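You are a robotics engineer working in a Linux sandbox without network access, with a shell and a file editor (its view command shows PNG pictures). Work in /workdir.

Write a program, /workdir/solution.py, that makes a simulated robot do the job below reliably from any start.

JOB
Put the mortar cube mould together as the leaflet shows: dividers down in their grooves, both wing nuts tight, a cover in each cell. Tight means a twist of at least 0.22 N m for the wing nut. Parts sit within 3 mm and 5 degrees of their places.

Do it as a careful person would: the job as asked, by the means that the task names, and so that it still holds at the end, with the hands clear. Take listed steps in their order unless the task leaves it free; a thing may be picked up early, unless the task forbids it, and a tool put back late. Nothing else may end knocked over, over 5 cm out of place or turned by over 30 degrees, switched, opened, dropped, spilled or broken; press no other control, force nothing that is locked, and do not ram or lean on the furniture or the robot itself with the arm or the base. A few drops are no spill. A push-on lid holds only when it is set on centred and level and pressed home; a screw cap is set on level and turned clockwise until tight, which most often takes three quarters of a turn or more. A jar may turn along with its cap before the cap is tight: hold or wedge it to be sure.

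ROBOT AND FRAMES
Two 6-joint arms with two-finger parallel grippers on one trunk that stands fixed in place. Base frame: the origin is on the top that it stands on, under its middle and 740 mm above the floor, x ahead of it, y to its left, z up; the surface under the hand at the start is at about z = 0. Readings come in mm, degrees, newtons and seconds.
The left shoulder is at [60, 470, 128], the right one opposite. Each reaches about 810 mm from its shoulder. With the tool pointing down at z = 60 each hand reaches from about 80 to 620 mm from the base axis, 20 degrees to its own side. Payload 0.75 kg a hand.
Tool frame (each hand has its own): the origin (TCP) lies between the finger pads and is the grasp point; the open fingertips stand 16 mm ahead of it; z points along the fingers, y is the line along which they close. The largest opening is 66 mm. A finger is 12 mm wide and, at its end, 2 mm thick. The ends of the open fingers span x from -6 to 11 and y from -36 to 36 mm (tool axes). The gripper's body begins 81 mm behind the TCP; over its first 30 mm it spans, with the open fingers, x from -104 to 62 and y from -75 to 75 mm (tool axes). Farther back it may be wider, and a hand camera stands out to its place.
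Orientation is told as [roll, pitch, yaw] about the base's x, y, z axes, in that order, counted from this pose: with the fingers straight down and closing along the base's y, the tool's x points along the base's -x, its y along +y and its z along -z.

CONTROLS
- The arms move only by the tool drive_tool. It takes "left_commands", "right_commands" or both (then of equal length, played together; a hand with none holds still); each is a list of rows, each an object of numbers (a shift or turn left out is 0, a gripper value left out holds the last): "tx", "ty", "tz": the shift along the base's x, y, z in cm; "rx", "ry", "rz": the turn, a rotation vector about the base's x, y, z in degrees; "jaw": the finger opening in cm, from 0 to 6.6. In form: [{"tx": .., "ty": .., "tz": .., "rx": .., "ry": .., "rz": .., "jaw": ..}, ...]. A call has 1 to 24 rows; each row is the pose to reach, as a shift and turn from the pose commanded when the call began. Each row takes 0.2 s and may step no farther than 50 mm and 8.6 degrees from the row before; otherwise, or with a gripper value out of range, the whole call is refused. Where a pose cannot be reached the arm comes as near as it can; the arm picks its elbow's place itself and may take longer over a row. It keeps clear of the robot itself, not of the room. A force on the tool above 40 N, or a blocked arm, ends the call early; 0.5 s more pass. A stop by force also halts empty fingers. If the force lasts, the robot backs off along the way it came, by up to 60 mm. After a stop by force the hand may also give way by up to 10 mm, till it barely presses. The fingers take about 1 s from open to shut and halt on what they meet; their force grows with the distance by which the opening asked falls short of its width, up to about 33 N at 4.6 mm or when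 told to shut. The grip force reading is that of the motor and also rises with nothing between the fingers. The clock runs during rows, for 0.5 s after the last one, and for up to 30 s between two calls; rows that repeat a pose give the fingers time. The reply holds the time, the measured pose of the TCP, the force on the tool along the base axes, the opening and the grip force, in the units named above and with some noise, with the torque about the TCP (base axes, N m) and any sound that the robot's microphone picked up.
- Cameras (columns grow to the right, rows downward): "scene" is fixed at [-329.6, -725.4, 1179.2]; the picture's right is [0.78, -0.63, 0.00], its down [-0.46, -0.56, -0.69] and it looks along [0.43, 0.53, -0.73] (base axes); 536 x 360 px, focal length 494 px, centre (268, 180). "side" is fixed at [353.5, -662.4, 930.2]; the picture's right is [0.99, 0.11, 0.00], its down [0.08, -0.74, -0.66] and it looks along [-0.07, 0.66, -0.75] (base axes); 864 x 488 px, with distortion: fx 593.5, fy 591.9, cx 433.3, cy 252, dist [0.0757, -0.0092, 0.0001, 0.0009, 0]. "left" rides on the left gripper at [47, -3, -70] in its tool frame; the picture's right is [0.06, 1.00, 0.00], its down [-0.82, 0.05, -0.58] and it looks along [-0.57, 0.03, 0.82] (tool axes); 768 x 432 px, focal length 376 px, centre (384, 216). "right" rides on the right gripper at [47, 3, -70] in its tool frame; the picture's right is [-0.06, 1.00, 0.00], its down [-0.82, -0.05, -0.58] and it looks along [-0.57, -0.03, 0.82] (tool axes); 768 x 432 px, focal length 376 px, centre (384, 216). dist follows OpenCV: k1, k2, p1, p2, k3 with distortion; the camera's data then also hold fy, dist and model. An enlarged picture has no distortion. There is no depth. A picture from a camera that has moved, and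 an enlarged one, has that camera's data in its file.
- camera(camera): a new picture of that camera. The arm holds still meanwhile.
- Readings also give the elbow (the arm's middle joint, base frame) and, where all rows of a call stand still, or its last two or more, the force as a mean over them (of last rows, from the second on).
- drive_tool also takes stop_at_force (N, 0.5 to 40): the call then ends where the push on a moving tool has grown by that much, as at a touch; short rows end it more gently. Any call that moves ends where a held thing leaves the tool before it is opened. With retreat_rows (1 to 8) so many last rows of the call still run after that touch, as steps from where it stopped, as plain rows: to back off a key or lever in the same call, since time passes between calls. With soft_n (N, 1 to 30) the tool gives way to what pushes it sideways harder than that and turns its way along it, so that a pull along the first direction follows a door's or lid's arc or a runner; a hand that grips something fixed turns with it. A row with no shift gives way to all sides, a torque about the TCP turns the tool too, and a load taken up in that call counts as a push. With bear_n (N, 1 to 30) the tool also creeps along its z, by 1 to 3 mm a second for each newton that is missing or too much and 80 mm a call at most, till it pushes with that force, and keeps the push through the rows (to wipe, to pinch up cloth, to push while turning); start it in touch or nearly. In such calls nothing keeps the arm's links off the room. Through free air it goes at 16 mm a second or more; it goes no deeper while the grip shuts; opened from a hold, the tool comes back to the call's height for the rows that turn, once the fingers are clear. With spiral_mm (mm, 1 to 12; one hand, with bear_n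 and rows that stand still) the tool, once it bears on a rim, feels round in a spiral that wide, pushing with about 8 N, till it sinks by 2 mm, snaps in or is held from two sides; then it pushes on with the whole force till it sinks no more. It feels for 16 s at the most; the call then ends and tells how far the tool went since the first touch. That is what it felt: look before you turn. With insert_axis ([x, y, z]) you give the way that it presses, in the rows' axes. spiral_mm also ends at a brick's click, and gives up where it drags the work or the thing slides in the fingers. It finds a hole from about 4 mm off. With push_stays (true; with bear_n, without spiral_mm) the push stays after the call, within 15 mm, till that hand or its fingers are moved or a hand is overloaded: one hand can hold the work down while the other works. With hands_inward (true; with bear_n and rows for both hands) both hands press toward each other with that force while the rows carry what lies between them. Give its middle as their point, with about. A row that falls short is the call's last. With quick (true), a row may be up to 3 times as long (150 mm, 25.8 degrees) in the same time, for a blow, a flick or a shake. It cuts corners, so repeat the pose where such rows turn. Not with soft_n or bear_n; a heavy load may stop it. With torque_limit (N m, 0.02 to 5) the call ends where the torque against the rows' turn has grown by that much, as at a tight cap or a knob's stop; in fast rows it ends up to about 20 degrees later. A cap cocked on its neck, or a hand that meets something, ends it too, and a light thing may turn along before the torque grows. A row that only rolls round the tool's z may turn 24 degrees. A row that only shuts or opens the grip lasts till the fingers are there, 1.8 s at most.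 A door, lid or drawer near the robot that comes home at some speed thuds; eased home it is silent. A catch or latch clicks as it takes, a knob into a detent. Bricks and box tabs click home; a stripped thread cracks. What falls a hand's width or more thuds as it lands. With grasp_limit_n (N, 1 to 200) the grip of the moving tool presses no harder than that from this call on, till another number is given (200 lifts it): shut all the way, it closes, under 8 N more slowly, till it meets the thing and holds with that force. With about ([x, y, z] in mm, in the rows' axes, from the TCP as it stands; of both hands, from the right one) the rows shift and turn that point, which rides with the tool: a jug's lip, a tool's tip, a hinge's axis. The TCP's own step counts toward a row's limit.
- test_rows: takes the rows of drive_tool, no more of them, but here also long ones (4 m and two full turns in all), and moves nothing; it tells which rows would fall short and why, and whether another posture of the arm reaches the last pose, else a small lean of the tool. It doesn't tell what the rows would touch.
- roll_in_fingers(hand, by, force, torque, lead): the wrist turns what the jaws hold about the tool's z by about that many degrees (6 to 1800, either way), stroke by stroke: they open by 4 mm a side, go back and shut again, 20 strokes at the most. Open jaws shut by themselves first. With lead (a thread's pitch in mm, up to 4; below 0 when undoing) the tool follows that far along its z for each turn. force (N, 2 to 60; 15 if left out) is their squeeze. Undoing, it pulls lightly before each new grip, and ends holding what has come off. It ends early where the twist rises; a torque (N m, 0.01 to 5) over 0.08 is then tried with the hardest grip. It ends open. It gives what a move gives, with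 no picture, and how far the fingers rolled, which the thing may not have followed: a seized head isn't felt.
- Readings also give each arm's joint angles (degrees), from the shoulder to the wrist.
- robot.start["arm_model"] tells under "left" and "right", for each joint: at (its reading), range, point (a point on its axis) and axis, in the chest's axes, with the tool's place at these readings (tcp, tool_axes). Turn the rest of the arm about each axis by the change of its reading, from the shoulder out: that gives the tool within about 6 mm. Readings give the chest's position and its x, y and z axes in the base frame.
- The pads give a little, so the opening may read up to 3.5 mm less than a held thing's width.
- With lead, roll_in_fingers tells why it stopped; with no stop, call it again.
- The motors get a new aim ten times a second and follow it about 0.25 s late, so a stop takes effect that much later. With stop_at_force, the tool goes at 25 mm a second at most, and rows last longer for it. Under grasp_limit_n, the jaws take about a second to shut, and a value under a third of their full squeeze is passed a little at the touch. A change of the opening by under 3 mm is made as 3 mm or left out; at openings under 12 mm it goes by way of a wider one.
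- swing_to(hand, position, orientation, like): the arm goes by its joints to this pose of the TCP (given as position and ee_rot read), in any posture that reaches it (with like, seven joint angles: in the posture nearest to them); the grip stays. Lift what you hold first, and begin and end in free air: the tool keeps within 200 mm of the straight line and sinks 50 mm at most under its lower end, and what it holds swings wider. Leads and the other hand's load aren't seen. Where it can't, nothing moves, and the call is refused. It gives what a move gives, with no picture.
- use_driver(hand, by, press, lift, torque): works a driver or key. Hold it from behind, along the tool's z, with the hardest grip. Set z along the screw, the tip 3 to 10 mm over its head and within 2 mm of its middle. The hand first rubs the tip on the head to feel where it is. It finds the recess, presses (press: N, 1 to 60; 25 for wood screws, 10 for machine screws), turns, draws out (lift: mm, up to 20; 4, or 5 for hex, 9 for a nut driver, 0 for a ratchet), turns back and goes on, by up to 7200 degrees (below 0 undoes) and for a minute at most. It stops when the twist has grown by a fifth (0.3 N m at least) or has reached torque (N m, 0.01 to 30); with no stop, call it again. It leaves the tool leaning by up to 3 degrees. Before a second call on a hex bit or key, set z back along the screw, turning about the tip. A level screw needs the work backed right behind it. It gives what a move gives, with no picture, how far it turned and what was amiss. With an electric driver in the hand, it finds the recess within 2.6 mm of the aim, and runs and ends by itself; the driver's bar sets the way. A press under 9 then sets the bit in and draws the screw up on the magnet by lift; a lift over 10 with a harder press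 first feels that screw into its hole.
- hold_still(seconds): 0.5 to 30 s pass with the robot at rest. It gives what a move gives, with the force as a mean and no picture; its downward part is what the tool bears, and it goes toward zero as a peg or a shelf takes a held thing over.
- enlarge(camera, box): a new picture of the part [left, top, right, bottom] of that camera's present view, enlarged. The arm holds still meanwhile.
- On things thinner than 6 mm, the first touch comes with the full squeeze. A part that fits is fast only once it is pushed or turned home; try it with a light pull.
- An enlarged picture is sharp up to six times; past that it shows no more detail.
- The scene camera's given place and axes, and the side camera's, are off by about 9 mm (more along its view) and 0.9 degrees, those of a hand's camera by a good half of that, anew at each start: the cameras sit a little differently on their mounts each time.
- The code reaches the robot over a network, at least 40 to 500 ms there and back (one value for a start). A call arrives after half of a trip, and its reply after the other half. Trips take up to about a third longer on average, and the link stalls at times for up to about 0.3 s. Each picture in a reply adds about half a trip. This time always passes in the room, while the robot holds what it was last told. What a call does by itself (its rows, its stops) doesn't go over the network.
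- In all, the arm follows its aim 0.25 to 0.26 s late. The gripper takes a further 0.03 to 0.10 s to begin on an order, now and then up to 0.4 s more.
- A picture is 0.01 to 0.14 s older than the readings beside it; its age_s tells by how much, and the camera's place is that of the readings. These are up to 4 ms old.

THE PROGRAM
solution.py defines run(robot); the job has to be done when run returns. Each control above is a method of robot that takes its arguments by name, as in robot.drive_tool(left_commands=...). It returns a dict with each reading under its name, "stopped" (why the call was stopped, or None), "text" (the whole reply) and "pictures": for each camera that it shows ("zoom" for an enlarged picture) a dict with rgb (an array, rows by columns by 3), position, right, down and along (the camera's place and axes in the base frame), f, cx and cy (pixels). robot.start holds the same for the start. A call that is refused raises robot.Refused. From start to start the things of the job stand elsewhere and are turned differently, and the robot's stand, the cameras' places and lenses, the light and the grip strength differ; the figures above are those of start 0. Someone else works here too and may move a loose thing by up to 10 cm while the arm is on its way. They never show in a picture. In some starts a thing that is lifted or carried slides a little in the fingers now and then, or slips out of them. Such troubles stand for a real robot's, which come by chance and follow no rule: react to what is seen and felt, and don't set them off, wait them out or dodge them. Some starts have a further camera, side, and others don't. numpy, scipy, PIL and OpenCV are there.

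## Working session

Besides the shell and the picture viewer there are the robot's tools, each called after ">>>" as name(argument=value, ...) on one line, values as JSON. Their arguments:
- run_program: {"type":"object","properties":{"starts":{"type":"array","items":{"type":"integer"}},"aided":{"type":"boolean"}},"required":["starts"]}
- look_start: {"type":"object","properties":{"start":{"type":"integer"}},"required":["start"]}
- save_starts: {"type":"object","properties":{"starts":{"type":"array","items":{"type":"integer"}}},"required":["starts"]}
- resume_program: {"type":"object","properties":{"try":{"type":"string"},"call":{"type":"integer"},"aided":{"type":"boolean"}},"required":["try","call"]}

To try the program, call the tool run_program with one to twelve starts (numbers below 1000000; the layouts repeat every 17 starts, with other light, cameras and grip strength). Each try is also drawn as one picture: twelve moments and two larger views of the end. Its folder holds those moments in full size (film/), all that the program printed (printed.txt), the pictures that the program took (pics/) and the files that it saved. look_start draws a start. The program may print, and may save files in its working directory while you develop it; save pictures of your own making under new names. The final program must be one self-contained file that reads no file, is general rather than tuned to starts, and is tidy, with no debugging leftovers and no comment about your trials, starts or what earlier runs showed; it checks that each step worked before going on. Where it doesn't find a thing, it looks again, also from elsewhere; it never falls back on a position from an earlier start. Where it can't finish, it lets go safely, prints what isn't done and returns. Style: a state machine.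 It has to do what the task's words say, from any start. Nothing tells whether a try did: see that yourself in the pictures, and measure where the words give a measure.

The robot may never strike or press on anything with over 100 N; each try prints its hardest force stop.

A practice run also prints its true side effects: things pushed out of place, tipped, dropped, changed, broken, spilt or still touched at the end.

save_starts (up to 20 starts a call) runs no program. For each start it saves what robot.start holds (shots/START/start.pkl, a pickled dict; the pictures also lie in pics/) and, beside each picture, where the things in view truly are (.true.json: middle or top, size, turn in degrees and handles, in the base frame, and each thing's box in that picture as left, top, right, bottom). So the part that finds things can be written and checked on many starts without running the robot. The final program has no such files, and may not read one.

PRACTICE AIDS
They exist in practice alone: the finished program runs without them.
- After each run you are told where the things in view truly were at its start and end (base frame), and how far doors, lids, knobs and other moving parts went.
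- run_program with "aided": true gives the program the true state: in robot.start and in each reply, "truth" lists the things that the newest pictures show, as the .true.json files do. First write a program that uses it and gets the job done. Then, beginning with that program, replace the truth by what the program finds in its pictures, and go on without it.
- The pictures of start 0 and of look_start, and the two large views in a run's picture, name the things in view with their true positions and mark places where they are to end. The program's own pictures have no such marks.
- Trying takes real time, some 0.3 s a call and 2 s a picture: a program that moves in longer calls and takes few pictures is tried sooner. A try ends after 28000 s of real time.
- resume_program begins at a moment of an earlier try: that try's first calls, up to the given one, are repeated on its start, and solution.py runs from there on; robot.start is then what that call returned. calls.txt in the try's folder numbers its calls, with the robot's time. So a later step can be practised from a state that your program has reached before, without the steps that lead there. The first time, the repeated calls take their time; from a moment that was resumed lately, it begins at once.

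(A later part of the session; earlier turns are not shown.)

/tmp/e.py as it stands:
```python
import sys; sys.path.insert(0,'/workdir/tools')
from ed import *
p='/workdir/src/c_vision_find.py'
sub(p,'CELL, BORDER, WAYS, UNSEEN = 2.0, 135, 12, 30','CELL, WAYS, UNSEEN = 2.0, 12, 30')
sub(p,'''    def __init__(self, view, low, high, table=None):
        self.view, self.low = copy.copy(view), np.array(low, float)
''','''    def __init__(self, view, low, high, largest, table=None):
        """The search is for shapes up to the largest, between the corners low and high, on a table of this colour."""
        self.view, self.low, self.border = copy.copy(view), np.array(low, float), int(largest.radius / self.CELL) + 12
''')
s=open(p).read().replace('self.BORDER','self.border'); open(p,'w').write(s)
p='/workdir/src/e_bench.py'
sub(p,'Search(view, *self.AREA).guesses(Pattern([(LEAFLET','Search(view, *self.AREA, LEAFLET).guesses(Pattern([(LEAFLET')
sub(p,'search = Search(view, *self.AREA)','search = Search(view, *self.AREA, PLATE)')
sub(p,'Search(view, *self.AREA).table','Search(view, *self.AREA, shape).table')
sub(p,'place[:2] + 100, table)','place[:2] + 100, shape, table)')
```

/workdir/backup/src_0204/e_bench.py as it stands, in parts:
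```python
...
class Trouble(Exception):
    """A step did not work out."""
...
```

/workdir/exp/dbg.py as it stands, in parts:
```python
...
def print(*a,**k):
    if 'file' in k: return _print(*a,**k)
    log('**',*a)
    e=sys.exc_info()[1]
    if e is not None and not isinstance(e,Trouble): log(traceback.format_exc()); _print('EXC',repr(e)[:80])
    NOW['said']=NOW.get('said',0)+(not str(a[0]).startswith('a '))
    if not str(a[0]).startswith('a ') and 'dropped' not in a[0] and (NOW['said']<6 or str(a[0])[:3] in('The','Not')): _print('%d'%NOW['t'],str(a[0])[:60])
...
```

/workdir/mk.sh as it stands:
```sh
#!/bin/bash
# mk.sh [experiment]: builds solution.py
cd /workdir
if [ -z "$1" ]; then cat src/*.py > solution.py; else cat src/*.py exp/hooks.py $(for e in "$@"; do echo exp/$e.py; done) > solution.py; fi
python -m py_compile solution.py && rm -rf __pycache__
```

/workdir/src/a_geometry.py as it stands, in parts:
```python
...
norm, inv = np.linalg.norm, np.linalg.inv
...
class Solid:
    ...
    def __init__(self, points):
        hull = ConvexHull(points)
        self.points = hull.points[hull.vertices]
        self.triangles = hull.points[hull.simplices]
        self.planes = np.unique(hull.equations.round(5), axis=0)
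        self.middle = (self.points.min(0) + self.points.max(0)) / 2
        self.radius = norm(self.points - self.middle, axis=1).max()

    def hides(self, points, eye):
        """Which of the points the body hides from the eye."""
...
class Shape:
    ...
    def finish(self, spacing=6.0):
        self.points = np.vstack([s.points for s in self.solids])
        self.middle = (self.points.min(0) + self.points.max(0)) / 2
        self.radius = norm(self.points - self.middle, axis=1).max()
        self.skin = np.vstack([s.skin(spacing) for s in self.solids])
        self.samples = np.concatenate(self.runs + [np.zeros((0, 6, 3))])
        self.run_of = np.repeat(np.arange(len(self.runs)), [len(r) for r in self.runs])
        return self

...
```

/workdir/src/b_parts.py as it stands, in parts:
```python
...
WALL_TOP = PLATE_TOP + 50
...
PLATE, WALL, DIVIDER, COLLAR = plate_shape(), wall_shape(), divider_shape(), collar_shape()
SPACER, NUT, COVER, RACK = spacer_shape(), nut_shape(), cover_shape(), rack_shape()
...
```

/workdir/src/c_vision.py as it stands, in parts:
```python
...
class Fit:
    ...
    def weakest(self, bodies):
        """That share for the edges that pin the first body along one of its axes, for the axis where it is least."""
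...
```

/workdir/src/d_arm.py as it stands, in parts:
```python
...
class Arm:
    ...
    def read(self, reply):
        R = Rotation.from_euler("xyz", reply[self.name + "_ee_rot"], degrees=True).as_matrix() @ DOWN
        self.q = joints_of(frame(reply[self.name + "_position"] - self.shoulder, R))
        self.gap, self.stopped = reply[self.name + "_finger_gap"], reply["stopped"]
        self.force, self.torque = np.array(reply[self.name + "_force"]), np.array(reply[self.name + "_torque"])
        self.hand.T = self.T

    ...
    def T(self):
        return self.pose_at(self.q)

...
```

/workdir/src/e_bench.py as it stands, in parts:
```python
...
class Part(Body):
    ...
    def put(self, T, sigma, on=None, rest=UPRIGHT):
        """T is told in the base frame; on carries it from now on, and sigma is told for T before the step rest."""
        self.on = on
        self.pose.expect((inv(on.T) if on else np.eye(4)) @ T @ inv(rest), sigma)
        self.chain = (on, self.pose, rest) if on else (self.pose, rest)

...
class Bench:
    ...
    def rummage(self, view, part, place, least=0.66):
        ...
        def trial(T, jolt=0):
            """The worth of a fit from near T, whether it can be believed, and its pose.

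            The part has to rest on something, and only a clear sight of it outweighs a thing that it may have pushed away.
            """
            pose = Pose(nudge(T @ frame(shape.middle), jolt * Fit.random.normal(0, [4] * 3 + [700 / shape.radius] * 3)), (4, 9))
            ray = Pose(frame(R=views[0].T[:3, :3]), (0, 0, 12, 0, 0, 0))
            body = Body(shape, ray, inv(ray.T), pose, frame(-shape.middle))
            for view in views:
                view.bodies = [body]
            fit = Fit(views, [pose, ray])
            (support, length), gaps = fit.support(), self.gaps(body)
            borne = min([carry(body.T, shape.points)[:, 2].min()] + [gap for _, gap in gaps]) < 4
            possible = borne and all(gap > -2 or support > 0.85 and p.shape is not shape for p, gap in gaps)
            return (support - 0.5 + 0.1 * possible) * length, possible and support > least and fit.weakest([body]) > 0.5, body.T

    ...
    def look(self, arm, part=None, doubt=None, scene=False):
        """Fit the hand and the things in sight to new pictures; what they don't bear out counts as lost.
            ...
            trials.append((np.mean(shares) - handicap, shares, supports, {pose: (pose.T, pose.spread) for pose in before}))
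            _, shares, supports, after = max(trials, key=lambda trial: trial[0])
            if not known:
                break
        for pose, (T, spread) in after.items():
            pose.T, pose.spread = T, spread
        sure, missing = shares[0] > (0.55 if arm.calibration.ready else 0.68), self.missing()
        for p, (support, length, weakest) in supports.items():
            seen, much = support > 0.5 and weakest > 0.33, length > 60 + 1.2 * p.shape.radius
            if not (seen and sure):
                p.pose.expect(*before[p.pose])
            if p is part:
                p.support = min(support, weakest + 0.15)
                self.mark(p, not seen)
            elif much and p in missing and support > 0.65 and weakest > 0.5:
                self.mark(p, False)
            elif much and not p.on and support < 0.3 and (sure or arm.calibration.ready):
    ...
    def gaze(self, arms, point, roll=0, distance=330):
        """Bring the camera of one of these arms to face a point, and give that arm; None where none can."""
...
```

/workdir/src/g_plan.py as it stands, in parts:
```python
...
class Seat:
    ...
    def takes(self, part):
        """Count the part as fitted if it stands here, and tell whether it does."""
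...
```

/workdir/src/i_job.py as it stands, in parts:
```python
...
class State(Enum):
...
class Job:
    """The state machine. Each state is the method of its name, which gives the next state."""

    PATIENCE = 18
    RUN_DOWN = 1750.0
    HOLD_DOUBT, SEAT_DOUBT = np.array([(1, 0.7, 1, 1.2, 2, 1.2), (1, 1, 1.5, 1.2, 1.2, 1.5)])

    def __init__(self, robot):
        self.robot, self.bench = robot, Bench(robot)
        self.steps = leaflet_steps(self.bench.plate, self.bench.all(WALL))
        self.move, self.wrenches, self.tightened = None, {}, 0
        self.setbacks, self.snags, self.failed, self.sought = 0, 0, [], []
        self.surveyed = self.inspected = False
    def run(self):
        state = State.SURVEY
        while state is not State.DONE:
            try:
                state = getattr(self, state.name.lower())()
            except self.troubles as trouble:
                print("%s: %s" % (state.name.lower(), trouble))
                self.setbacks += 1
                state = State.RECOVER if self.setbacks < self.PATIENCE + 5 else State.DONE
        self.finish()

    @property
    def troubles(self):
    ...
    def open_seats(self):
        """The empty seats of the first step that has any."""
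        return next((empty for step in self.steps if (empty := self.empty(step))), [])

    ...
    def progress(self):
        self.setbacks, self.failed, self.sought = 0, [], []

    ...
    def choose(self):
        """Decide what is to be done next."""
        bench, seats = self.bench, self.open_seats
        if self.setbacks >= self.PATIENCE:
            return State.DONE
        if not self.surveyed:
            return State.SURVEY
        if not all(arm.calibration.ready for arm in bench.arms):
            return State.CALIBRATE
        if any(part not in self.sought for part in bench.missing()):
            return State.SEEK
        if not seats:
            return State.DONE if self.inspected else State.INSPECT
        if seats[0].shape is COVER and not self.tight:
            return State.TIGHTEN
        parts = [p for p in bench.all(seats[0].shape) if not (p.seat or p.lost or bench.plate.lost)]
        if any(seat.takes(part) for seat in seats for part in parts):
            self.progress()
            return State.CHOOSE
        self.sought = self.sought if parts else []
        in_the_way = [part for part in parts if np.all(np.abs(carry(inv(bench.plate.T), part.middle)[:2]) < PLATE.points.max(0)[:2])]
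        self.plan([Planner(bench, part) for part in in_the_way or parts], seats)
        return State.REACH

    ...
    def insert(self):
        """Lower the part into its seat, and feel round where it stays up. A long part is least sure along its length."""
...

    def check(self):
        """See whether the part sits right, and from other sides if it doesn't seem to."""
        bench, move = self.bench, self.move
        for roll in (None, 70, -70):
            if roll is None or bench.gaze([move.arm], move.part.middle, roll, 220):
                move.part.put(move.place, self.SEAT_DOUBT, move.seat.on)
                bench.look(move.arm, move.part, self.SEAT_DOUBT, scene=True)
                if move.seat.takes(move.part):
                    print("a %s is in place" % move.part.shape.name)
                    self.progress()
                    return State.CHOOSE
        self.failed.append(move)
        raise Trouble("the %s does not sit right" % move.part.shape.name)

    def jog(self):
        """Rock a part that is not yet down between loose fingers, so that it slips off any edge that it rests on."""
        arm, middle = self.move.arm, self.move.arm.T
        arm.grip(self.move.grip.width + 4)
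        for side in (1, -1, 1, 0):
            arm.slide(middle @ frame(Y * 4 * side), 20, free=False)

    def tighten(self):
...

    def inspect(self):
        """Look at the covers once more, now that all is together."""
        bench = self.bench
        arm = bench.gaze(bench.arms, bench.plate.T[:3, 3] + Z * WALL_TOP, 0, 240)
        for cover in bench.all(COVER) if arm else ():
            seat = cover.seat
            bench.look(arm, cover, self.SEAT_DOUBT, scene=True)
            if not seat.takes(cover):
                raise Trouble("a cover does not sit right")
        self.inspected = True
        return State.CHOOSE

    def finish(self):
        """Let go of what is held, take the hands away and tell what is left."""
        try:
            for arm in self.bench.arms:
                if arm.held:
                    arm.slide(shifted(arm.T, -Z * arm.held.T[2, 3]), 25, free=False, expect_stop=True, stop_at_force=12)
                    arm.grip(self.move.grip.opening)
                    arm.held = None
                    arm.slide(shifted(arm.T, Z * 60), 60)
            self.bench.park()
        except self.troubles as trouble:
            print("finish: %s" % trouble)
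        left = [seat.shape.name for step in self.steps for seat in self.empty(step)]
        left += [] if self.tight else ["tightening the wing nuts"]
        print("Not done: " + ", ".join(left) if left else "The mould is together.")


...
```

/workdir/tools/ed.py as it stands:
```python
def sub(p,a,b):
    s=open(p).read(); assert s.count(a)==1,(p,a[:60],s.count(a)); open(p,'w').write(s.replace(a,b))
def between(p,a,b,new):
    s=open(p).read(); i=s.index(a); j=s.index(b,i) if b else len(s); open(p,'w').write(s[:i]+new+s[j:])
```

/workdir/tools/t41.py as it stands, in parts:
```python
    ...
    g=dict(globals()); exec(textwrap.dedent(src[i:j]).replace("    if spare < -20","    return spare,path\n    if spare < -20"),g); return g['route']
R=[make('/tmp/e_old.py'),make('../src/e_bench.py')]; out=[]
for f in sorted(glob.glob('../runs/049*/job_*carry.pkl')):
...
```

```bash
cd /workdir/tools && sed -n 183,193p ../src/a_geometry.py && python - <<'E'
from ed import *
J='../src/i_job.py'; B='../src/e_bench.py'
sub('../src/a_geometry.py','''        self.radius = norm(self.points - self.middle, axis=1).max()
        self.skin''','''        self.radius = norm(self.points - self.middle, axis=1).max()
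        self.plenty = 60 + 1.2 * self.radius
        self.skin''') if '.max()\n        self.skin' in open('../src/a_geometry.py').read() else print('NO')
sub(B,'length > 60 + 1.2 * p.shape.radius','length > p.shape.plenty')
sub(B,'''            return (support - 0.5 + 0.1 * possible) * length, possible and support > least and fit.weakest([body]) > 0.5, body.T''',
'''            seen = support > least and length > shape.plenty and fit.weakest([body]) > 0.5
            return (support - 0.5 + 0.1 * possible) * length, possible and seen, body.T''')
between(J,'    def check(self):','    def jog(self):','''    def check(self):
        """See whether the part sits right."""
        move = self.move
        if not self.sits(move.part, move.seat, move.place, move.arm):
            self.failed.append(move)
            raise Trouble("the %s does not sit right" % move.part.shape.name)
        print("a %s is in place" % move.part.shape.name)
        self.progress()
        return State.CHOOSE

    def sits(self, part, seat, T, arm):
        """Whether a part that should be at T is in its seat, as this hand sees it from here or from other sides."""
        for roll in (None, 70, -70):
            if roll is None or self.bench.gaze([arm], part.middle, roll, 220):
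                part.put(T, self.SEAT_DOUBT, seat.on)
                self.bench.look(arm, part, self.SEAT_DOUBT, scene=True)
                if seat.takes(part):
                    return True
        return False

''')
between(J,'    def inspect(self):','    def finish(self):','''    def inspect(self):
        """Look once more at the parts that went in last: at the end, and where the next ones give trouble."""
        bench, self.inspected = self.bench, True
        fitted = [part for step in self.steps for part in bench.kit if part.seat in step]
        last = [part for part in fitted if part.shape is fitted[-1].shape and part.shape is not NUT]
        if last and (arm := bench.gaze(bench.arms, bench.plate.T[:3, 3] + Z * WALL_TOP, 0, 240)):
            for part in last:
                if not self.sits(part, part.seat, part.T, arm):
                    raise Trouble("a %s does not sit right" % part.shape.name)
        return State.CHOOSE

''')
sub(J,'''        if not seats:
            return State.DONE if self.inspected else State.INSPECT
''','''        if not self.inspected and (self.setbacks >= 5 or not seats):
            return State.INSPECT
        if not seats:
            return State.DONE
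''')
sub(J,"self.setbacks, self.failed, self.sought = 0, [], []","self.setbacks, self.failed, self.sought, self.inspected = 0, [], [], False")
sub(J,"    PATIENCE = 18\n","    PATIENCE, MOST_STATES = 18, 1200\n")
sub(J,'''        while state is not State.DONE:
            try:''','''        for _ in range(self.MOST_STATES):
            try:''')
sub(J,'''else State.DONE
        self.finish()''','''else State.DONE
            if state is State.DONE:
                break
        self.finish()''')
E
cat ed.py; grep -n "def check" -B3 -A3 ../src/i_job.py | head; grep -c "def jog" ../src/i_job.py; grep -n "plenty" ../src/*.py; grep -c "^ *[0-9]* *[0-9.]* [A-Z_]*$" ../runs/061*/log.txt
```

```text
        a = np.linspace(0, 2 * np.pi, 12, endpoint=False)
        self.solids.append(Solid(np.vstack([np.c_[x + r * np.cos(a), y + r * np.sin(a), z + 0 * a]
                                            for z, r in ((z0, r0), (z1, r1))])))

    def finish(self, spacing=6.0):
        self.points = np.vstack([s.points for s in self.solids])
        self.middle = (self.points.min(0) + self.points.max(0)) / 2
        self.radius = norm(self.points - self.middle, axis=1).max()
        self.skin = np.vstack([s.skin(spacing) for s in self.solids])
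        self.samples = np.concatenate(self.runs + [np.zeros((0, 6, 3))])
        self.run_of = np.repeat(np.arange(len(self.runs)), [len(r) for r in self.runs])
def sub(p,a,b):
    s=open(p).read(); assert s.count(a)==1,(p,a[:60],s.count(a)); open(p,'w').write(s.replace(a,b))
def between(p,a,b,new):
    s=open(p).read(); i=s.index(a); j=s.index(b,i) if b else len(s); open(p,'w').write(s[:i]+new+s[j:])
319-        self.setbacks += 1
320-        return State.CHOOSE
321-
322:    def check(self):
323-        """See whether the part sits right."""
324-        move = self.move
325-        if not self.sits(move.part, move.seat, move.place, move.arm):
1
../src/a_geometry.py:191:        self.plenty = 60 + 1.2 * self.radius
../src/e_bench.py:262:            seen = support > least and length > shape.plenty and fit.weakest([body]) > 0.5
../src/e_bench.py:325:            seen, much = support > 0.5 and weakest > 0.33, length > p.shape.plenty
../runs/061_start198/log.txt:139
../runs/061_start199/log.txt:141
../runs/061_start200/log.txt:123
../runs/061_start201/log.txt:114
../runs/061_start202/log.txt:131
../runs/061_start203/log.txt:131
../runs/061_start204/log.txt:121
../runs/061_start205/log.txt:133
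../runs/061_start206/log.txt:132
../runs/061_start207/log.txt:131
../runs/061_start208/log.txt:123
../runs/061_start209/log.txt:132
```

```bash
cd /workdir && python - <<'E'
import sys; sys.path.insert(0,'tools')
from ed import *
sub('src/a_geometry.py','''    def finish(self, spacing=6.0):
''','''    def finish(self, spacing=6.0):
        """Work out what follows from the solids and edges; plenty is a length of edges in sight that is enough to judge by."""
''')
E
ls runs/063_start219/job_03[67]*; cat exp/r.py; cat > exp/r.py <<'E'
RESUME='/workdir/runs/063_start219/job_0375_choose.pkl'
UNTIL=lambda job: job.open_seats and job.open_seats[0].shape is COLLAR
E
./mk.sh dbg r
```

```text
runs/063_start219/job_0368_carry.pkl
runs/063_start219/job_0375_choose.pkl
RESUME='/workdir/runs/057_start197/job_0114_choose.pkl'
UNTIL=lambda job: not job.empty(job.steps[0])
```

>>> resume_program(try="063_start219", call=375)

```text
start 219: the program ran to its end; ended at 730 s after 78 calls; force stops 0; side effects: none; picture: runs/064_start219/film.png
truly, at the start (base frame, mm): mould plate middle [359.0, 66.0, 49.0], turned -88.0 degrees; mould wall middle [486.0, 204.0, 25.0], turned -80.0 degrees; mould wall middle [453.0, -59.0, 25.0], turned 91.0 degrees; divider middle [324.0, 372.0, 31.0], turned -61.0 degrees; divider middle [342.0, 341.0, 31.0], turned -61.0 degrees; divider middle [360.0, 309.0, 31.0], turned -61.0 degrees; divider middle [377.0, 278.0, 31.0], turned -61.0 degrees; filling collar middle [353.0, -240.0, 10.0], turned 5.0 degrees; spacer middle [226.0, -30.0, 10.0], turned 153.0 degrees; spacer middle [502.0, -125.0, 10.0], turned -53.0 degrees; cell cover middle [276.0, 460.0, 20.0], turned 66.0 degrees; cell cover middle [221.0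, 364.0, 20.0], turned -179.0 degrees; cell cover middle [408.0, 498.0, 20.0], turned 98.0 degrees; wing nut middle [131.0, -122.0, 9.0], turned -145.0 degrees; wing nut middle [196.0, -117.0, 9.0], turned -138.0 degrees; pier brick middle [438.0, -409.0, 17.0], turned 93.0 degrees
truly, at the end (base frame, mm): mould plate middle [360.0, 66.0, 49.0], turned -88.0 degrees; mould wall middle [327.0, 65.0, 39.0], turned 92.0 degrees; mould wall middle [392.0, 67.0, 39.0], turned -88.0 degrees; divider middle [362.0, -18.0, 39.0], turned -89.0 degrees; divider middle [356.0, 150.0, 39.0], turned -89.0 degrees; divider middle [361.0, 38.0, 39.0], turned -89.0 degrees; divider middle [359.0, 94.0, 39.0], turned -89.0 degrees; filling collar middle [353.0, -240.0, 10.0], turned 5.0 degrees; spacer middle [226.0, -30.0, 10.0], turned 153.0 degrees; cell cover middle [276.0, 460.0, 20.0], turned 66.0 degrees; cell cover middle [221.0, 364.0, 20.0], turned -179.0 degrees; cell cover middle [408.0, 498.0, 20.0], turned 98.0 degrees; wing nut middle [131.0, -122.0, 9.0], turned -145.0 degrees; wing nut middle [196.0, -117.0, 9.0], turned -138.0 degrees; keystone middle [474.0, -830.0, 36.0], turned -95.0 degrees; arch slab middle [362.0, -675.0, 45.0], turned -90.0 degrees
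730 Not done: collar, spacer, spacer, wing nut, wing nut, cover,
```

```bash
cd /workdir && cp -r src backup/src_1400 && ./mk.sh dbg
```

```text
(no output)
```

>>> run_program(starts=[220,221,222,223,224,225,226,227,228,229,230,231])

```text
start 220: the program ran to its end; ended at 2124 s after 1178 calls; force stops 0; side effects: none; picture: runs/065_start220/film.png
truly, at the start (base frame, mm): mould plate middle [308.0, 121.0, 49.0], turned -95.0 degrees; mould wall middle [133.0, 233.0, 25.0], turned -112.0 degrees; mould wall middle [488.0, -25.0, 25.0], turned 102.0 degrees; divider middle [283.0, 419.0, 31.0], turned -94.0 degrees; divider middle [280.0, 383.0, 31.0], turned -94.0 degrees; divider middle [278.0, 347.0, 31.0], turned -94.0 degrees; divider middle [276.0, 311.0, 31.0], turned -94.0 degrees; filling collar middle [447.0, -240.0, 10.0], turned 11.0 degrees; spacer middle [499.0, 162.0, 10.0], turned 18.0 degrees; spacer middle [170.0, -77.0, 10.0], turned -47.0 degrees; cell cover middle [380.0, 342.0, 20.0], turned 60.0 degrees; cell cover middle [615.0, 441.0, 20.0], turned -13.0 degrees; cell cover middle [406.0, 456.0, 20.0], turned -121.0 degrees; wing nut middle [412.0, -41.0, 9.0], turned -109.0 degrees; wing nut middle [170.0, 29.0, 9.0], turned 43.0 degrees; pier brick middle [438.0, -359.0, 17.0], turned 93.0 degrees
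truly, at the end (base frame, mm): mould plate middle [308.0, 121.0, 49.0], turned -95.0 degrees; mould wall middle [341.0, 118.0, 39.0], turned -95.0 degrees; mould wall middle [277.0, 123.0, 39.0], turned 85.0 degrees; divider middle [302.0, 36.0, 39.0], turned 85.0 degrees; divider middle [316.0, 205.0, 39.0], turned 85.0 degrees; divider middle [307.0, 92.0, 39.0], turned -95.0 degrees; divider middle [312.0, 148.0, 39.0], turned -95.0 degrees; filling collar middle [308.0, 120.0, 74.0], turned 85.0 degrees; spacer middle [320.0, 246.0, 80.0], turned 163.0 degrees; spacer middle [298.0, -4.0, 80.0], turned 0.0 degrees; cell cover middle [313.0, 175.0, 78.0], turned 85.0 degrees; cell cover middle [304.0, 64.0, 78.0], turned -95.0 degrees; cell cover middle [308.0, 120.0, 78.0], turned -95.0 degrees; wing nut middle [297.0, -5.0, 102.0], turned -12.0 degrees; wing nut middle [319.0, 246.0, 102.0], turned 62.0 degrees; keystone middle [474.0, -780.0, 36.0], turned -95.0 degrees
848 reach: the spacer is not where it was
1174 grasp: the fingers do not get round the wing nut
2123 The mould is together.

start 221: the program ran to its end; ended at 2109 s after 1071 calls; force stops 0; side effects: none; picture: runs/065_start221/film.png
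truly, at the start (base frame, mm): mould plate middle [352.0, 115.0, 49.0], turned -90.0 degrees; mould wall middle [521.0, 466.0, 25.0], turned -107.0 degrees; mould wall middle [478.0, 70.0, 25.0], turned 98.0 degrees; divider middle [217.0, 392.0, 31.0], turned -107.0 degrees; divider middle [206.0, 357.0, 31.0], turned -107.0 degrees; divider middle [196.0, 323.0, 31.0], turned -107.0 degrees; divider middle [186.0, 288.0, 31.0], turned -107.0 degrees; filling collar middle [284.0, -204.0, 10.0], turned -9.0 degrees; spacer middle [266.0, -26.0, 10.0], turned 116.0 degrees; spacer middle [472.0, -130.0, 10.0], turned -40.0 degrees; cell cover middle [217.0, 177.0, 20.0], turned -115.0 degrees; cell cover middle [298.0, 357.0, 20.0], turned 1.0 degrees; cell cover middle [387.0, 325.0, 20.0], turned 111.0 degrees; wing nut middle [151.0, 59.0, 9.0], turned -149.0 degrees; wing nut middle [416.0, -89.0, 9.0], turned -52.0 degrees; pier brick middle [438.0, -359.0, 17.0], turned 93.0 degrees
truly, at the end (base frame, mm): mould plate middle [352.0, 115.0, 49.0], turned -90.0 degrees; mould wall middle [384.0, 115.0, 39.0], turned -90.0 degrees; mould wall middle [320.0, 115.0, 39.0], turned 90.0 degrees; divider middle [352.0, 31.0, 39.0], turned 90.0 degrees; divider middle [351.0, 199.0, 39.0], turned 90.0 degrees; divider middle [352.0, 87.0, 39.0], turned 90.0 degrees; divider middle [351.0, 143.0, 39.0], turned -90.0 degrees; filling collar middle [352.0, 115.0, 74.0], turned 90.0 degrees; spacer middle [352.0, 241.0, 80.0], turned 50.0 degrees; spacer middle [352.0, -11.0, 80.0], turned -24.0 degrees; cell cover middle [352.0, 171.0, 78.0], turned 0.0 degrees; cell cover middle [352.0, 58.0, 78.0], turned 90.0 degrees; cell cover middle [351.0, 115.0, 78.0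], turned 90.0 degrees; wing nut middle [352.0, 241.0, 102.0], turned 102.0 degrees; wing nut middle [352.0, -11.0, 102.0], turned 76.0 degrees; keystone middle [474.0, -780.0, 36.0], turned -95.0 degrees
2109 The mould is together.

start 222: the program ran to its end; ended at 1937 s after 1135 calls; force stops 0; side effects: none; picture: runs/065_start222/film.png
truly, at the start (base frame, mm): mould plate middle [369.0, 120.0, 49.0], turned -86.0 degrees; mould wall middle [531.0, 373.0, 25.0], turned 4.0 degrees; mould wall middle [511.0, -5.0, 25.0], turned 92.0 degrees; divider middle [370.0, 424.0, 31.0], turned -101.0 degrees; divider middle [363.0, 389.0, 31.0], turned -101.0 degrees; divider middle [356.0, 354.0, 31.0], turned -101.0 degrees; divider middle [349.0, 318.0, 31.0], turned -101.0 degrees; filling collar middle [392.0, -194.0, 10.0], turned 3.0 degrees; spacer middle [376.0, -92.0, 10.0], turned 32.0 degrees; spacer middle [268.0, -266.0, 10.0], turned -82.0 degrees; cell cover middle [359.0, 523.0, 20.0], turned 94.0 degrees; cell cover middle [209.0, 281.0, 20.0], turned 94.0 degrees; cell cover middle [467.0, 533.0, 20.0], turned 17.0 degrees; wing nut middle [254.0, -29.0, 9.0], turned 92.0 degrees; wing nut middle [252.0, 167.0, 9.0], turned 74.0 degrees; pier brick middle [438.0, -359.0, 17.0], turned 93.0 degrees
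truly, at the end (base frame, mm): mould plate middle [369.0, 120.0, 49.0], turned -86.0 degrees; mould wall middle [401.0, 123.0, 39.0], turned -86.0 degrees; mould wall middle [337.0, 118.0, 39.0], turned 94.0 degrees; divider middle [375.0, 37.0, 39.0], turned 95.0 degrees; divider middle [363.0, 204.0, 39.0], turned 95.0 degrees; divider middle [368.0, 148.0, 39.0], turned -85.0 degrees; divider middle [372.0, 92.0, 39.0], turned -85.0 degrees; filling collar middle [369.0, 120.0, 74.0], turned 94.0 degrees; spacer middle [379.0, -6.0, 80.0], turned -33.0 degrees; spacer middle [359.0, 245.0, 80.0], turned 117.0 degrees; cell cover middle [369.0, 119.0, 78.0], turned 5.0 degrees; cell cover middle [366.0, 176.0, 78.0], turned 95.0 degrees; cell cover middle [374.0, 63.0, 78.0], turned -175.0 degrees; wing nut middle [359.0, 246.0, 102.0], turned 79.0 degrees; wing nut middle [379.0, -5.0, 102.0], turned -33.0 degrees; keystone middle [474.0, -780.0, 36.0], turned -95.0 degrees
303 reach: the divider is not where it was
365 choose: no way is found to take a divider to its place
398 reach: the divider has moved
564 carry: the right hand was stopped: stopped in row 8 (right h
624 carry: the right hand was stopped: stopped in row 8 (right h
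1937 The mould is together.

start 223: the program ran to its end; ended at 2269 s after 1278 calls; force stops 0; side effects: none; picture: runs/065_start223/film.png
truly, at the start (base frame, mm): mould plate middle [345.0, 42.0, 49.0], turned 88.0 degrees; mould wall middle [493.0, 240.0, 25.0], turned -100.0 degrees; mould wall middle [475.0, -25.0, 25.0], turned 87.0 degrees; divider middle [231.0, 402.0, 31.0], turned -71.0 degrees; divider middle [243.0, 368.0, 31.0], turned -71.0 degrees; divider middle [255.0, 334.0, 31.0], turned -71.0 degrees; divider middle [267.0, 300.0, 31.0], turned -71.0 degrees; filling collar middle [391.0, -209.0, 10.0], turned 169.0 degrees; spacer middle [230.0, 215.0, 10.0], turned 120.0 degrees; spacer middle [186.0, -112.0, 10.0], turned -54.0 degrees; cell cover middle [403.0, 310.0, 20.0], turned 8.0 degrees; cell cover middle [269.0, 485.0, 20.0], turned -111.0 degrees; cell cover middle [448.0, 521.0, 20.0], turned -17.0 degrees; wing nut middle [242.0, -32.0, 9.0], turned -150.0 degrees; wing nut middle [189.0, 114.0, 9.0], turned 159.0 degrees; pier brick middle [438.0, -359.0, 17.0], turned 93.0 degrees
truly, at the end (base frame, mm): mould plate middle [345.0, 42.0, 49.0], turned 88.0 degrees; mould wall middle [312.0, 42.0, 39.0], turned 88.0 degrees; mould wall middle [377.0, 40.0, 39.0], turned -92.0 degrees; divider middle [347.0, 125.0, 39.0], turned 88.0 degrees; divider middle [343.0, -43.0, 39.0], turned 88.0 degrees; divider middle [343.0, 14.0, 39.0], turned 88.0 degrees; divider middle [345.0, 70.0, 39.0], turned 88.0 degrees; filling collar middle [345.0, 42.0, 74.0], turned -92.0 degrees; spacer middle [349.0, 168.0, 80.0], turned -120.0 degrees; spacer middle [341.0, -84.0, 80.0], turned -146.0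 degrees; cell cover middle [347.0, 97.0, 78.0], turned 88.0 degrees; cell cover middle [345.0, 41.0, 78.0], turned 88.0 degrees; cell cover middle [342.0, -16.0, 78.0], turned 178.0 degrees; wing nut middle [341.0, -84.0, 102.0], turned 135.0 degrees; wing nut middle [349.0, 168.0, 102.0], turned 162.0 degrees; keystone middle [474.0, -780.0, 36.0], turned -95.0 degrees
939 insert: the collar does not go down
1674 tighten: the fingers came down on a wing
2268 The mould is together.

start 224: the program ran to its end; ended at 1841 s after 1119 calls; force stops 0; side effects: none; picture: runs/065_start224/film.png
truly, at the start (base frame, mm): mould plate middle [321.0, 56.0, 49.0], turned -87.0 degrees; mould wall middle [447.0, 219.0, 25.0], turned 100.0 degrees; mould wall middle [465.0, -202.0, 25.0], turned 105.0 degrees; divider middle [291.0, 356.0, 31.0], turned -79.0 degrees; divider middle [298.0, 321.0, 31.0], turned -79.0 degrees; divider middle [305.0, 286.0, 31.0], turned -79.0 degrees; divider middle [311.0, 250.0, 31.0], turned -79.0 degrees; filling collar middle [239.0, -283.0, 10.0], turned 12.0 degrees; spacer middle [116.0, -14.0, 10.0], turned -102.0 degrees; spacer middle [448.0, 9.0, 10.0], turned 2.0 degrees; cell cover middle [113.0, 163.0, 20.0], turned 116.0 degrees; cell cover middle [430.0, 436.0, 20.0], turned -6.0 degrees; cell cover middle [574.0, 367.0, 20.0], turned 48.0 degrees; wing nut middle [466.0, 61.0, 9.0], turned 47.0 degrees; wing nut middle [451.0, -51.0, 9.0], turned -85.0 degrees; pier brick middle [438.0, -409.0, 17.0], turned 93.0 degrees
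truly, at the end (base frame, mm): mould plate middle [321.0, 56.0, 49.0], turned -87.0 degrees; mould wall middle [353.0, 57.0, 39.0], turned -87.0 degrees; mould wall middle [289.0, 54.0, 39.0], turned 93.0 degrees; divider middle [326.0, -29.0, 39.0], turned 93.0 degrees; divider middle [323.0, 27.0, 39.0], turned -87.0 degrees; divider middle [321.0, 83.0, 39.0], turned -87.0 degrees; divider middle [316.0, 139.0, 39.0], turned -87.0 degrees; filling collar middle [321.0, 56.0, 74.0], turned -87.0 degrees; spacer middle [327.0, -69.0, 80.0], turned -125.0 degrees; spacer middle [315.0, 182.0, 80.0], turned -65.0 degrees; cell cover middle [325.0, -1.0, 78.0], turned -87.0 degrees; cell cover middle [322.0, 55.0, 78.0], turned -177.0 degrees; cell cover middle [319.0, 111.0, 78.0], turned 3.0 degrees; wing nut middle [315.0, 182.0, 102.0], turned -88.0 degrees; wing nut middle [327.0, -70.0, 102.0], turned -76.0 degrees; keystone middle [474.0, -830.0, 36.0], turned -95.0 degrees
948 grasp: the left hand was stopped: stopped in row 9 (left han
1840 The mould is together.

start 225: the program ran to its end; ended at 1917 s after 1093 calls; force stops 0; side effects: none; picture: runs/065_start225/film.png
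truly, at the start (base frame, mm): mould plate middle [352.0, 124.0, 49.0], turned -94.0 degrees; mould wall middle [457.0, 232.0, 25.0], turned 96.0 degrees; mould wall middle [477.0, -16.0, 25.0], turned 78.0 degrees; divider middle [285.0, 439.0, 31.0], turned -107.0 degrees; divider middle [274.0, 404.0, 31.0], turned -107.0 degrees; divider middle [264.0, 370.0, 31.0], turned -107.0 degrees; divider middle [253.0, 336.0, 31.0], turned -107.0 degrees; filling collar middle [407.0, -195.0, 10.0], turned 9.0 degrees; spacer middle [225.0, 178.0, 10.0], turned 157.0 degrees; spacer middle [132.0, -141.0, 10.0], turned 23.0 degrees; cell cover middle [589.0, 396.0, 20.0], turned 163.0 degrees; cell cover middle [85.0, 191.0, 20.0], turned 125.0 degrees; cell cover middle [464.0, 473.0, 20.0], turned -90.0 degrees; wing nut middle [336.0, -78.0, 9.0], turned -112.0 degrees; wing nut middle [205.0, -16.0, 9.0], turned 116.0 degrees; pier brick middle [438.0, -359.0, 17.0], turned 93.0 degrees
truly, at the end (base frame, mm): mould plate middle [352.0, 124.0, 49.0], turned -94.0 degrees; mould wall middle [384.0, 122.0, 39.0], turned -94.0 degrees; mould wall middle [320.0, 126.0, 39.0], turned 86.0 degrees; divider middle [349.0, 96.0, 39.0], turned -94.0 degrees; divider middle [346.0, 40.0, 39.0], turned -94.0 degrees; divider middle [358.0, 207.0, 39.0], turned 86.0 degrees; divider middle [355.0, 151.0, 39.0], turned -94.0 degrees; filling collar middle [352.0, 125.0, 74.0], turned 86.0 degrees; spacer middle [361.0, 250.0, 80.0], turned -72.0 degrees; spacer middle [342.0, -1.0, 80.0], turned -72.0 degrees; cell cover middle [356.0, 180.0, 78.0], turned 86.0 degrees; cell cover middle [348.0, 67.0, 78.0], turned 176.0 degrees; cell cover middle [351.0, 124.0, 78.0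], turned -94.0 degrees; wing nut middle [361.0, 250.0, 102.0], turned 118.0 degrees; wing nut middle [342.0, -1.0, 102.0], turned 5.0 degrees; keystone middle [474.0, -780.0, 36.0], turned -95.0 degrees
1917 The mould is together.

start 226: the program ran to its end; ended at 2116 s after 1113 calls; force stops 0; side effects: none; picture: runs/065_start226/film.png
truly, at the start (base frame, mm): mould plate middle [350.0, 113.0, 49.0], turned -88.0 degrees; mould wall middle [476.0, 132.0, 25.0], turned 74.0 degrees; mould wall middle [189.0, 149.0, 25.0], turned 98.0 degrees; divider middle [269.0, 404.0, 31.0], turned -94.0 degrees; divider middle [266.0, 368.0, 31.0], turned -94.0 degrees; divider middle [264.0, 332.0, 31.0], turned -94.0 degrees; divider middle [261.0, 297.0, 31.0], turned -94.0 degrees; filling collar middle [377.0, -190.0, 10.0], turned 0.0 degrees; spacer middle [65.0, 225.0, 10.0], turned 165.0 degrees; spacer middle [256.0, -289.0, 10.0], turned -63.0 degrees; cell cover middle [365.0, 359.0, 20.0], turned 50.0 degrees; cell cover middle [333.0, 531.0, 20.0], turned 25.0 degrees; cell cover middle [492.0, 368.0, 20.0], turned 143.0 degrees; wing nut middle [111.0, 33.0, 9.0], turned -1.0 degrees; wing nut middle [180.0, -32.0, 9.0], turned -66.0 degrees; pier brick middle [438.0, -359.0, 17.0], turned 93.0 degrees
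truly, at the end (base frame, mm): mould plate middle [350.0, 113.0, 49.0], turned -88.0 degrees; mould wall middle [382.0, 113.0, 39.0], turned -88.0 degrees; mould wall middle [318.0, 111.0, 39.0], turned 91.0 degrees; divider middle [353.0, 28.0, 39.0], turned 91.0 degrees; divider middle [349.0, 196.0, 39.0], turned 92.0 degrees; divider middle [352.0, 84.0, 39.0], turned 92.0 degrees; divider middle [350.0, 140.0, 39.0], turned -88.0 degrees; filling collar middle [350.0, 113.0, 74.0], turned 91.0 degrees; spacer middle [347.0, 238.0, 80.0], turned 178.0 degrees; spacer middle [353.0, -13.0, 80.0], turned 42.0 degrees; cell cover middle [349.0, 167.0, 78.0], turned 92.0 degrees; cell cover middle [352.0, 55.0, 78.0], turned -179.0 degrees; cell cover middle [350.0, 111.0, 78.0], turned -88.0 degrees; wing nut middle [347.0, 239.0, 102.0], turned 143.0 degrees; wing nut middle [353.0, -13.0, 102.0], turned -20.0 degrees; keystone middle [474.0, -780.0, 36.0], turned -95.0 degrees
645 reach: the collar is not where it was
2115 The mould is together.

start 227: the program ran to its end; ended at 1949 s after 1099 calls; force stops 0; side effects: none; picture: runs/065_start227/film.png
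truly, at the start (base frame, mm): mould plate middle [333.0, 138.0, 49.0], turned -82.0 degrees; mould wall middle [435.0, 120.0, 25.0], turned -93.0 degrees; mould wall middle [499.0, 3.0, 25.0], turned 100.0 degrees; divider middle [307.0, 457.0, 31.0], turned -89.0 degrees; divider middle [308.0, 421.0, 31.0], turned -89.0 degrees; divider middle [309.0, 385.0, 31.0], turned -89.0 degrees; divider middle [309.0, 349.0, 31.0], turned -89.0 degrees; filling collar middle [366.0, -220.0, 10.0], turned -165.0 degrees; spacer middle [127.0, 29.0, 10.0], turned -107.0 degrees; spacer middle [400.0, -81.0, 10.0], turned -84.0 degrees; cell cover middle [314.0, 528.0, 20.0], turned 18.0 degrees; cell cover middle [524.0, 395.0, 20.0], turned 111.0 degrees; cell cover middle [110.0, 251.0, 20.0], turned 159.0 degrees; wing nut middle [212.0, 80.0, 9.0], turned -55.0 degrees; wing nut middle [272.0, -60.0, 9.0], turned 21.0 degrees; pier brick middle [438.0, -359.0, 17.0], turned 93.0 degrees
truly, at the end (base frame, mm): mould plate middle [333.0, 138.0, 49.0], turned -82.0 degrees; mould wall middle [364.0, 142.0, 39.0], turned -82.0 degrees; mould wall middle [301.0, 133.0, 39.0], turned 98.0 degrees; divider middle [321.0, 221.0, 39.0], turned -82.0 degrees; divider middle [344.0, 54.0, 39.0], turned 98.0 degrees; divider middle [329.0, 165.0, 39.0], turned -82.0 degrees; divider middle [336.0, 109.0, 39.0], turned -82.0 degrees; filling collar middle [332.0, 138.0, 74.0], turned -82.0 degrees; spacer middle [315.0, 262.0, 80.0], turned -120.0 degrees; spacer middle [350.0, 13.0, 80.0], turned -91.0 degrees; cell cover middle [325.0, 193.0, 78.0], turned 98.0 degrees; cell cover middle [332.0, 137.0, 78.0], turned 8.0 degrees; cell cover middle [340.0, 82.0, 78.0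], turned -82.0 degrees; wing nut middle [315.0, 263.0, 102.0], turned 39.0 degrees; wing nut middle [350.0, 13.0, 102.0], turned 34.0 degrees; keystone middle [474.0, -780.0, 36.0], turned -95.0 degrees
566 insert: the divider has slid in the fingers
610 insert: the divider has slid in the fingers
1948 The mould is together.

start 228: the program ran to its end; ended at 2091 s after 1059 calls; force stops 0; side effects: none; picture: runs/065_start228/film.png
truly, at the start (base frame, mm): mould plate middle [349.0, 77.0, 49.0], turned -91.0 degrees; mould wall middle [482.0, 239.0, 25.0], turned -84.0 degrees; mould wall middle [436.0, 21.0, 25.0], turned 92.0 degrees; divider middle [297.0, 420.0, 31.0], turned -68.0 degrees; divider middle [310.0, 387.0, 31.0], turned -68.0 degrees; divider middle [324.0, 354.0, 31.0], turned -68.0 degrees; divider middle [337.0, 320.0, 31.0], turned -68.0 degrees; filling collar middle [341.0, -190.0, 10.0], turned 3.0 degrees; spacer middle [258.0, 11.0, 10.0], turned -58.0 degrees; spacer middle [279.0, -287.0, 10.0], turned 119.0 degrees; cell cover middle [451.0, 507.0, 20.0], turned 124.0 degrees; cell cover middle [420.0, 329.0, 20.0], turned 88.0 degrees; cell cover middle [220.0, 224.0, 20.0], turned 136.0 degrees; wing nut middle [478.0, -38.0, 9.0], turned -87.0 degrees; wing nut middle [194.0, 35.0, 9.0], turned -4.0 degrees; slotted block middle [317.0, 370.0, 8.0], turned -68.0 degrees
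truly, at the end (base frame, mm): mould plate middle [349.0, 76.0, 49.0], turned -91.0 degrees; mould wall middle [317.0, 77.0, 39.0], turned 89.0 degrees; mould wall middle [382.0, 75.0, 39.0], turned -91.0 degrees; divider middle [349.0, -8.0, 39.0], turned 89.0 degrees; divider middle [351.0, 160.0, 39.0], turned 89.0 degrees; divider middle [349.0, 48.0, 39.0], turned -91.0 degrees; divider middle [351.0, 104.0, 39.0], turned -91.0 degrees; filling collar middle [349.0, 76.0, 74.0], turned 89.0 degrees; spacer middle [352.0, 202.0, 80.0], turned -61.0 degrees; spacer middle [347.0, -49.0, 80.0], turned -53.0 degrees; cell cover middle [351.0, 131.0, 78.0], turned -91.0 degrees; cell cover middle [349.0, 76.0, 78.0], turned -91.0 degrees; cell cover middle [349.0, 19.0, 78.0], turned -91.0 degrees; wing nut middle [352.0, 202.0, 102.0], turned 118.0 degrees; wing nut middle [347.0, -49.0, 102.0], turned 75.0 degrees; keystone middle [474.0, -780.0, 36.0], turned -95.0 degrees
2090 The mould is together.

start 229: the program ran to its end; ended at 1687 s after 953 calls; force stops 0; side effects: none; picture: runs/065_start229/film.png
truly, at the start (base frame, mm): mould plate middle [263.0, 241.0, 49.0], turned -170.0 degrees; mould wall middle [502.0, 276.0, 25.0], turned -84.0 degrees; mould wall middle [404.0, 39.0, 25.0], turned 177.0 degrees; divider middle [244.0, 481.0, 31.0], turned -109.0 degrees; divider middle [232.0, 446.0, 31.0], turned -109.0 degrees; divider middle [221.0, 412.0, 31.0], turned -109.0 degrees; divider middle [209.0, 378.0, 31.0], turned -109.0 degrees; filling collar middle [179.0, -147.0, 10.0], turned -154.0 degrees; spacer middle [178.0, 111.0, 10.0], turned 111.0 degrees; spacer middle [508.0, -91.0, 10.0], turned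 -169.0 degrees; cell cover middle [366.0, 541.0, 20.0], turned -115.0 degrees; cell cover middle [632.0, 453.0, 20.0], turned -25.0 degrees; cell cover middle [356.0, 433.0, 20.0], turned 50.0 degrees; wing nut middle [142.0, 17.0, 9.0], turned 149.0 degrees; wing nut middle [366.0, -76.0, 9.0], turned 139.0 degrees; arch slab middle [362.0, -575.0, 45.0], turned -90.0 degrees
truly, at the end (base frame, mm): mould plate middle [263.0, 241.0, 49.0], turned -170.0 degrees; mould wall middle [268.0, 210.0, 39.0], turned -170.0 degrees; mould wall middle [257.0, 273.0, 39.0], turned 10.0 degrees; divider middle [235.0, 236.0, 39.0], turned -170.0 degrees; divider middle [290.0, 246.0, 39.0], turned -170.0 degrees; divider middle [345.0, 256.0, 39.0], turned -170.0 degrees; divider middle [179.0, 227.0, 39.0], turned -170.0 degrees; filling collar middle [262.0, 241.0, 74.0], turned -170.0 degrees; spacer middle [387.0, 264.0, 80.0], turned 33.0 degrees; spacer middle [139.0, 220.0, 80.0], turned 33.0 degrees; cell cover middle [317.0, 251.0, 78.0], turned -80.0 degrees; cell cover middle [209.0, 231.0, 78.0], turned 100.0 degrees; cell cover middle [263.0, 241.0, 78.0], turned 10.0 degrees; wing nut middle [387.0, 264.0, 102.0], turned 114.0 degrees; wing nut middle [139.0, 219.0, 102.0], turned -149.0 degrees; skewback middle [348.0, -836.0, 19.0], turned -94.0 degrees
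136 calibrate: the right hand's pictures do not fit the kit
556 grasp: the fingers do not get round the collar
1687 The mould is together.

start 230: the program ran to its end; ended at 2367 s after 1211 calls; force stops 0; side effects: none; picture: runs/065_start230/film.png
truly, at the start (base frame, mm): mould plate middle [358.0, 43.0, 49.0], turned -91.0 degrees; mould wall middle [390.0, 430.0, 25.0], turned -107.0 degrees; mould wall middle [476.0, -33.0, 25.0], turned 72.0 degrees; divider middle [284.0, 482.0, 31.0], turned -88.0 degrees; divider middle [285.0, 446.0, 31.0], turned -88.0 degrees; divider middle [287.0, 410.0, 31.0], turned -88.0 degrees; divider middle [288.0, 374.0, 31.0], turned -88.0 degrees; filling collar middle [335.0, -202.0, 10.0], turned 0.0 degrees; spacer middle [257.0, 35.0, 10.0], turned -97.0 degrees; spacer middle [156.0, -131.0, 10.0], turned 86.0 degrees; cell cover middle [148.0, 191.0, 20.0], turned -121.0 degrees; cell cover middle [62.0, 270.0, 20.0], turned 79.0 degrees; cell cover middle [315.0, 265.0, 20.0], turned -35.0 degrees; wing nut middle [234.0, -89.0, 9.0], turned -16.0 degrees; wing nut middle [423.0, -280.0, 9.0], turned -31.0 degrees; pier brick middle [438.0, -359.0, 17.0], turned 93.0 degrees
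truly, at the end (base frame, mm): mould plate middle [358.0, 43.0, 49.0], turned -91.0 degrees; mould wall middle [326.0, 44.0, 39.0], turned 89.0 degrees; mould wall middle [391.0, 43.0, 39.0], turned -91.0 degrees; divider middle [356.0, -41.0, 39.0], turned 89.0 degrees; divider middle [360.0, 127.0, 39.0], turned 89.0 degrees; divider middle [358.0, 15.0, 39.0], turned 89.0 degrees; divider middle [359.0, 71.0, 39.0], turned 89.0 degrees; filling collar middle [358.0, 44.0, 74.0], turned -91.0 degrees; spacer middle [360.0, 169.0, 80.0], turned -84.0 degrees; spacer middle [356.0, -82.0, 80.0], turned -5.0 degrees; cell cover middle [359.0, 43.0, 78.0], turned 90.0 degrees; cell cover middle [358.0, -13.0, 78.0], turned -90.0 degrees; cell cover middle [360.0, 99.0, 78.0], turned 89.0 degrees; wing nut middle [356.0, -83.0, 102.0], turned -83.0 degrees; wing nut middle [360.0, 169.0, 102.0], turned 106.0 degrees; keystone middle [474.0, -780.0, 36.0], turned -95.0 degrees
2141 reach: the cover has moved
2367 The mould is together.

start 231: the program ran to its end; ended at 1559 s after 1023 calls; force stops 0; side effects: none; picture: runs/065_start231/film.png
truly, at the start (base frame, mm): mould plate middle [212.0, 165.0, 49.0], turned 173.0 degrees; mould wall middle [449.0, 276.0, 25.0], turned -82.0 degrees; mould wall middle [480.0, -36.0, 25.0], turned 71.0 degrees; divider middle [310.0, 391.0, 31.0], turned -101.0 degrees; divider middle [303.0, 356.0, 31.0], turned -101.0 degrees; divider middle [296.0, 320.0, 31.0], turned -101.0 degrees; divider middle [289.0, 285.0, 31.0], turned -101.0 degrees; filling collar middle [230.0, 10.0, 10.0], turned -167.0 degrees; spacer middle [411.0, 126.0, 10.0], turned 7.0 degrees; spacer middle [362.0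, -243.0, 10.0], turned 44.0 degrees; cell cover middle [408.0, 485.0, 20.0], turned 113.0 degrees; cell cover middle [283.0, 468.0, 20.0], turned 78.0 degrees; cell cover middle [508.0, 465.0, 20.0], turned 144.0 degrees; wing nut middle [217.0, -146.0, 9.0], turned 84.0 degrees; wing nut middle [298.0, -265.0, 9.0], turned 147.0 degrees; pier brick middle [438.0, -359.0, 17.0], turned 93.0 degrees
truly, at the end (base frame, mm): mould plate middle [212.0, 165.0, 49.0], turned 173.0 degrees; mould wall middle [209.0, 133.0, 39.0], turned 173.0 degrees; mould wall middle [217.0, 196.0, 39.0], turned -7.0 degrees; divider middle [296.0, 153.0, 39.0], turned 172.0 degrees; divider middle [130.0, 175.0, 39.0], turned -8.0 degrees; divider middle [185.0, 168.0, 39.0], turned 172.0 degrees; divider middle [240.0, 161.0, 39.0], turned 172.0 degrees; filling collar middle [213.0, 165.0, 74.0], turned 172.0 degrees; spacer middle [338.0, 148.0, 80.0], turned 105.0 degrees; spacer middle [88.0, 182.0, 80.0], turned 14.0 degrees; cell cover middle [269.0, 157.0, 78.0], turned 173.0 degrees; cell cover middle [157.0, 173.0, 78.0], turned 82.0 degrees; cell cover middle [213.0, 164.0, 78.0], turned 82.0 degrees; wing nut middle [337.0, 149.0, 102.0], turned -26.0 degrees; wing nut middle [88.0, 181.0, 102.0], turned 38.0 degrees; keystone middle [474.0, -780.0, 36.0], turned -95.0 degrees
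1558 The mould is together.
```

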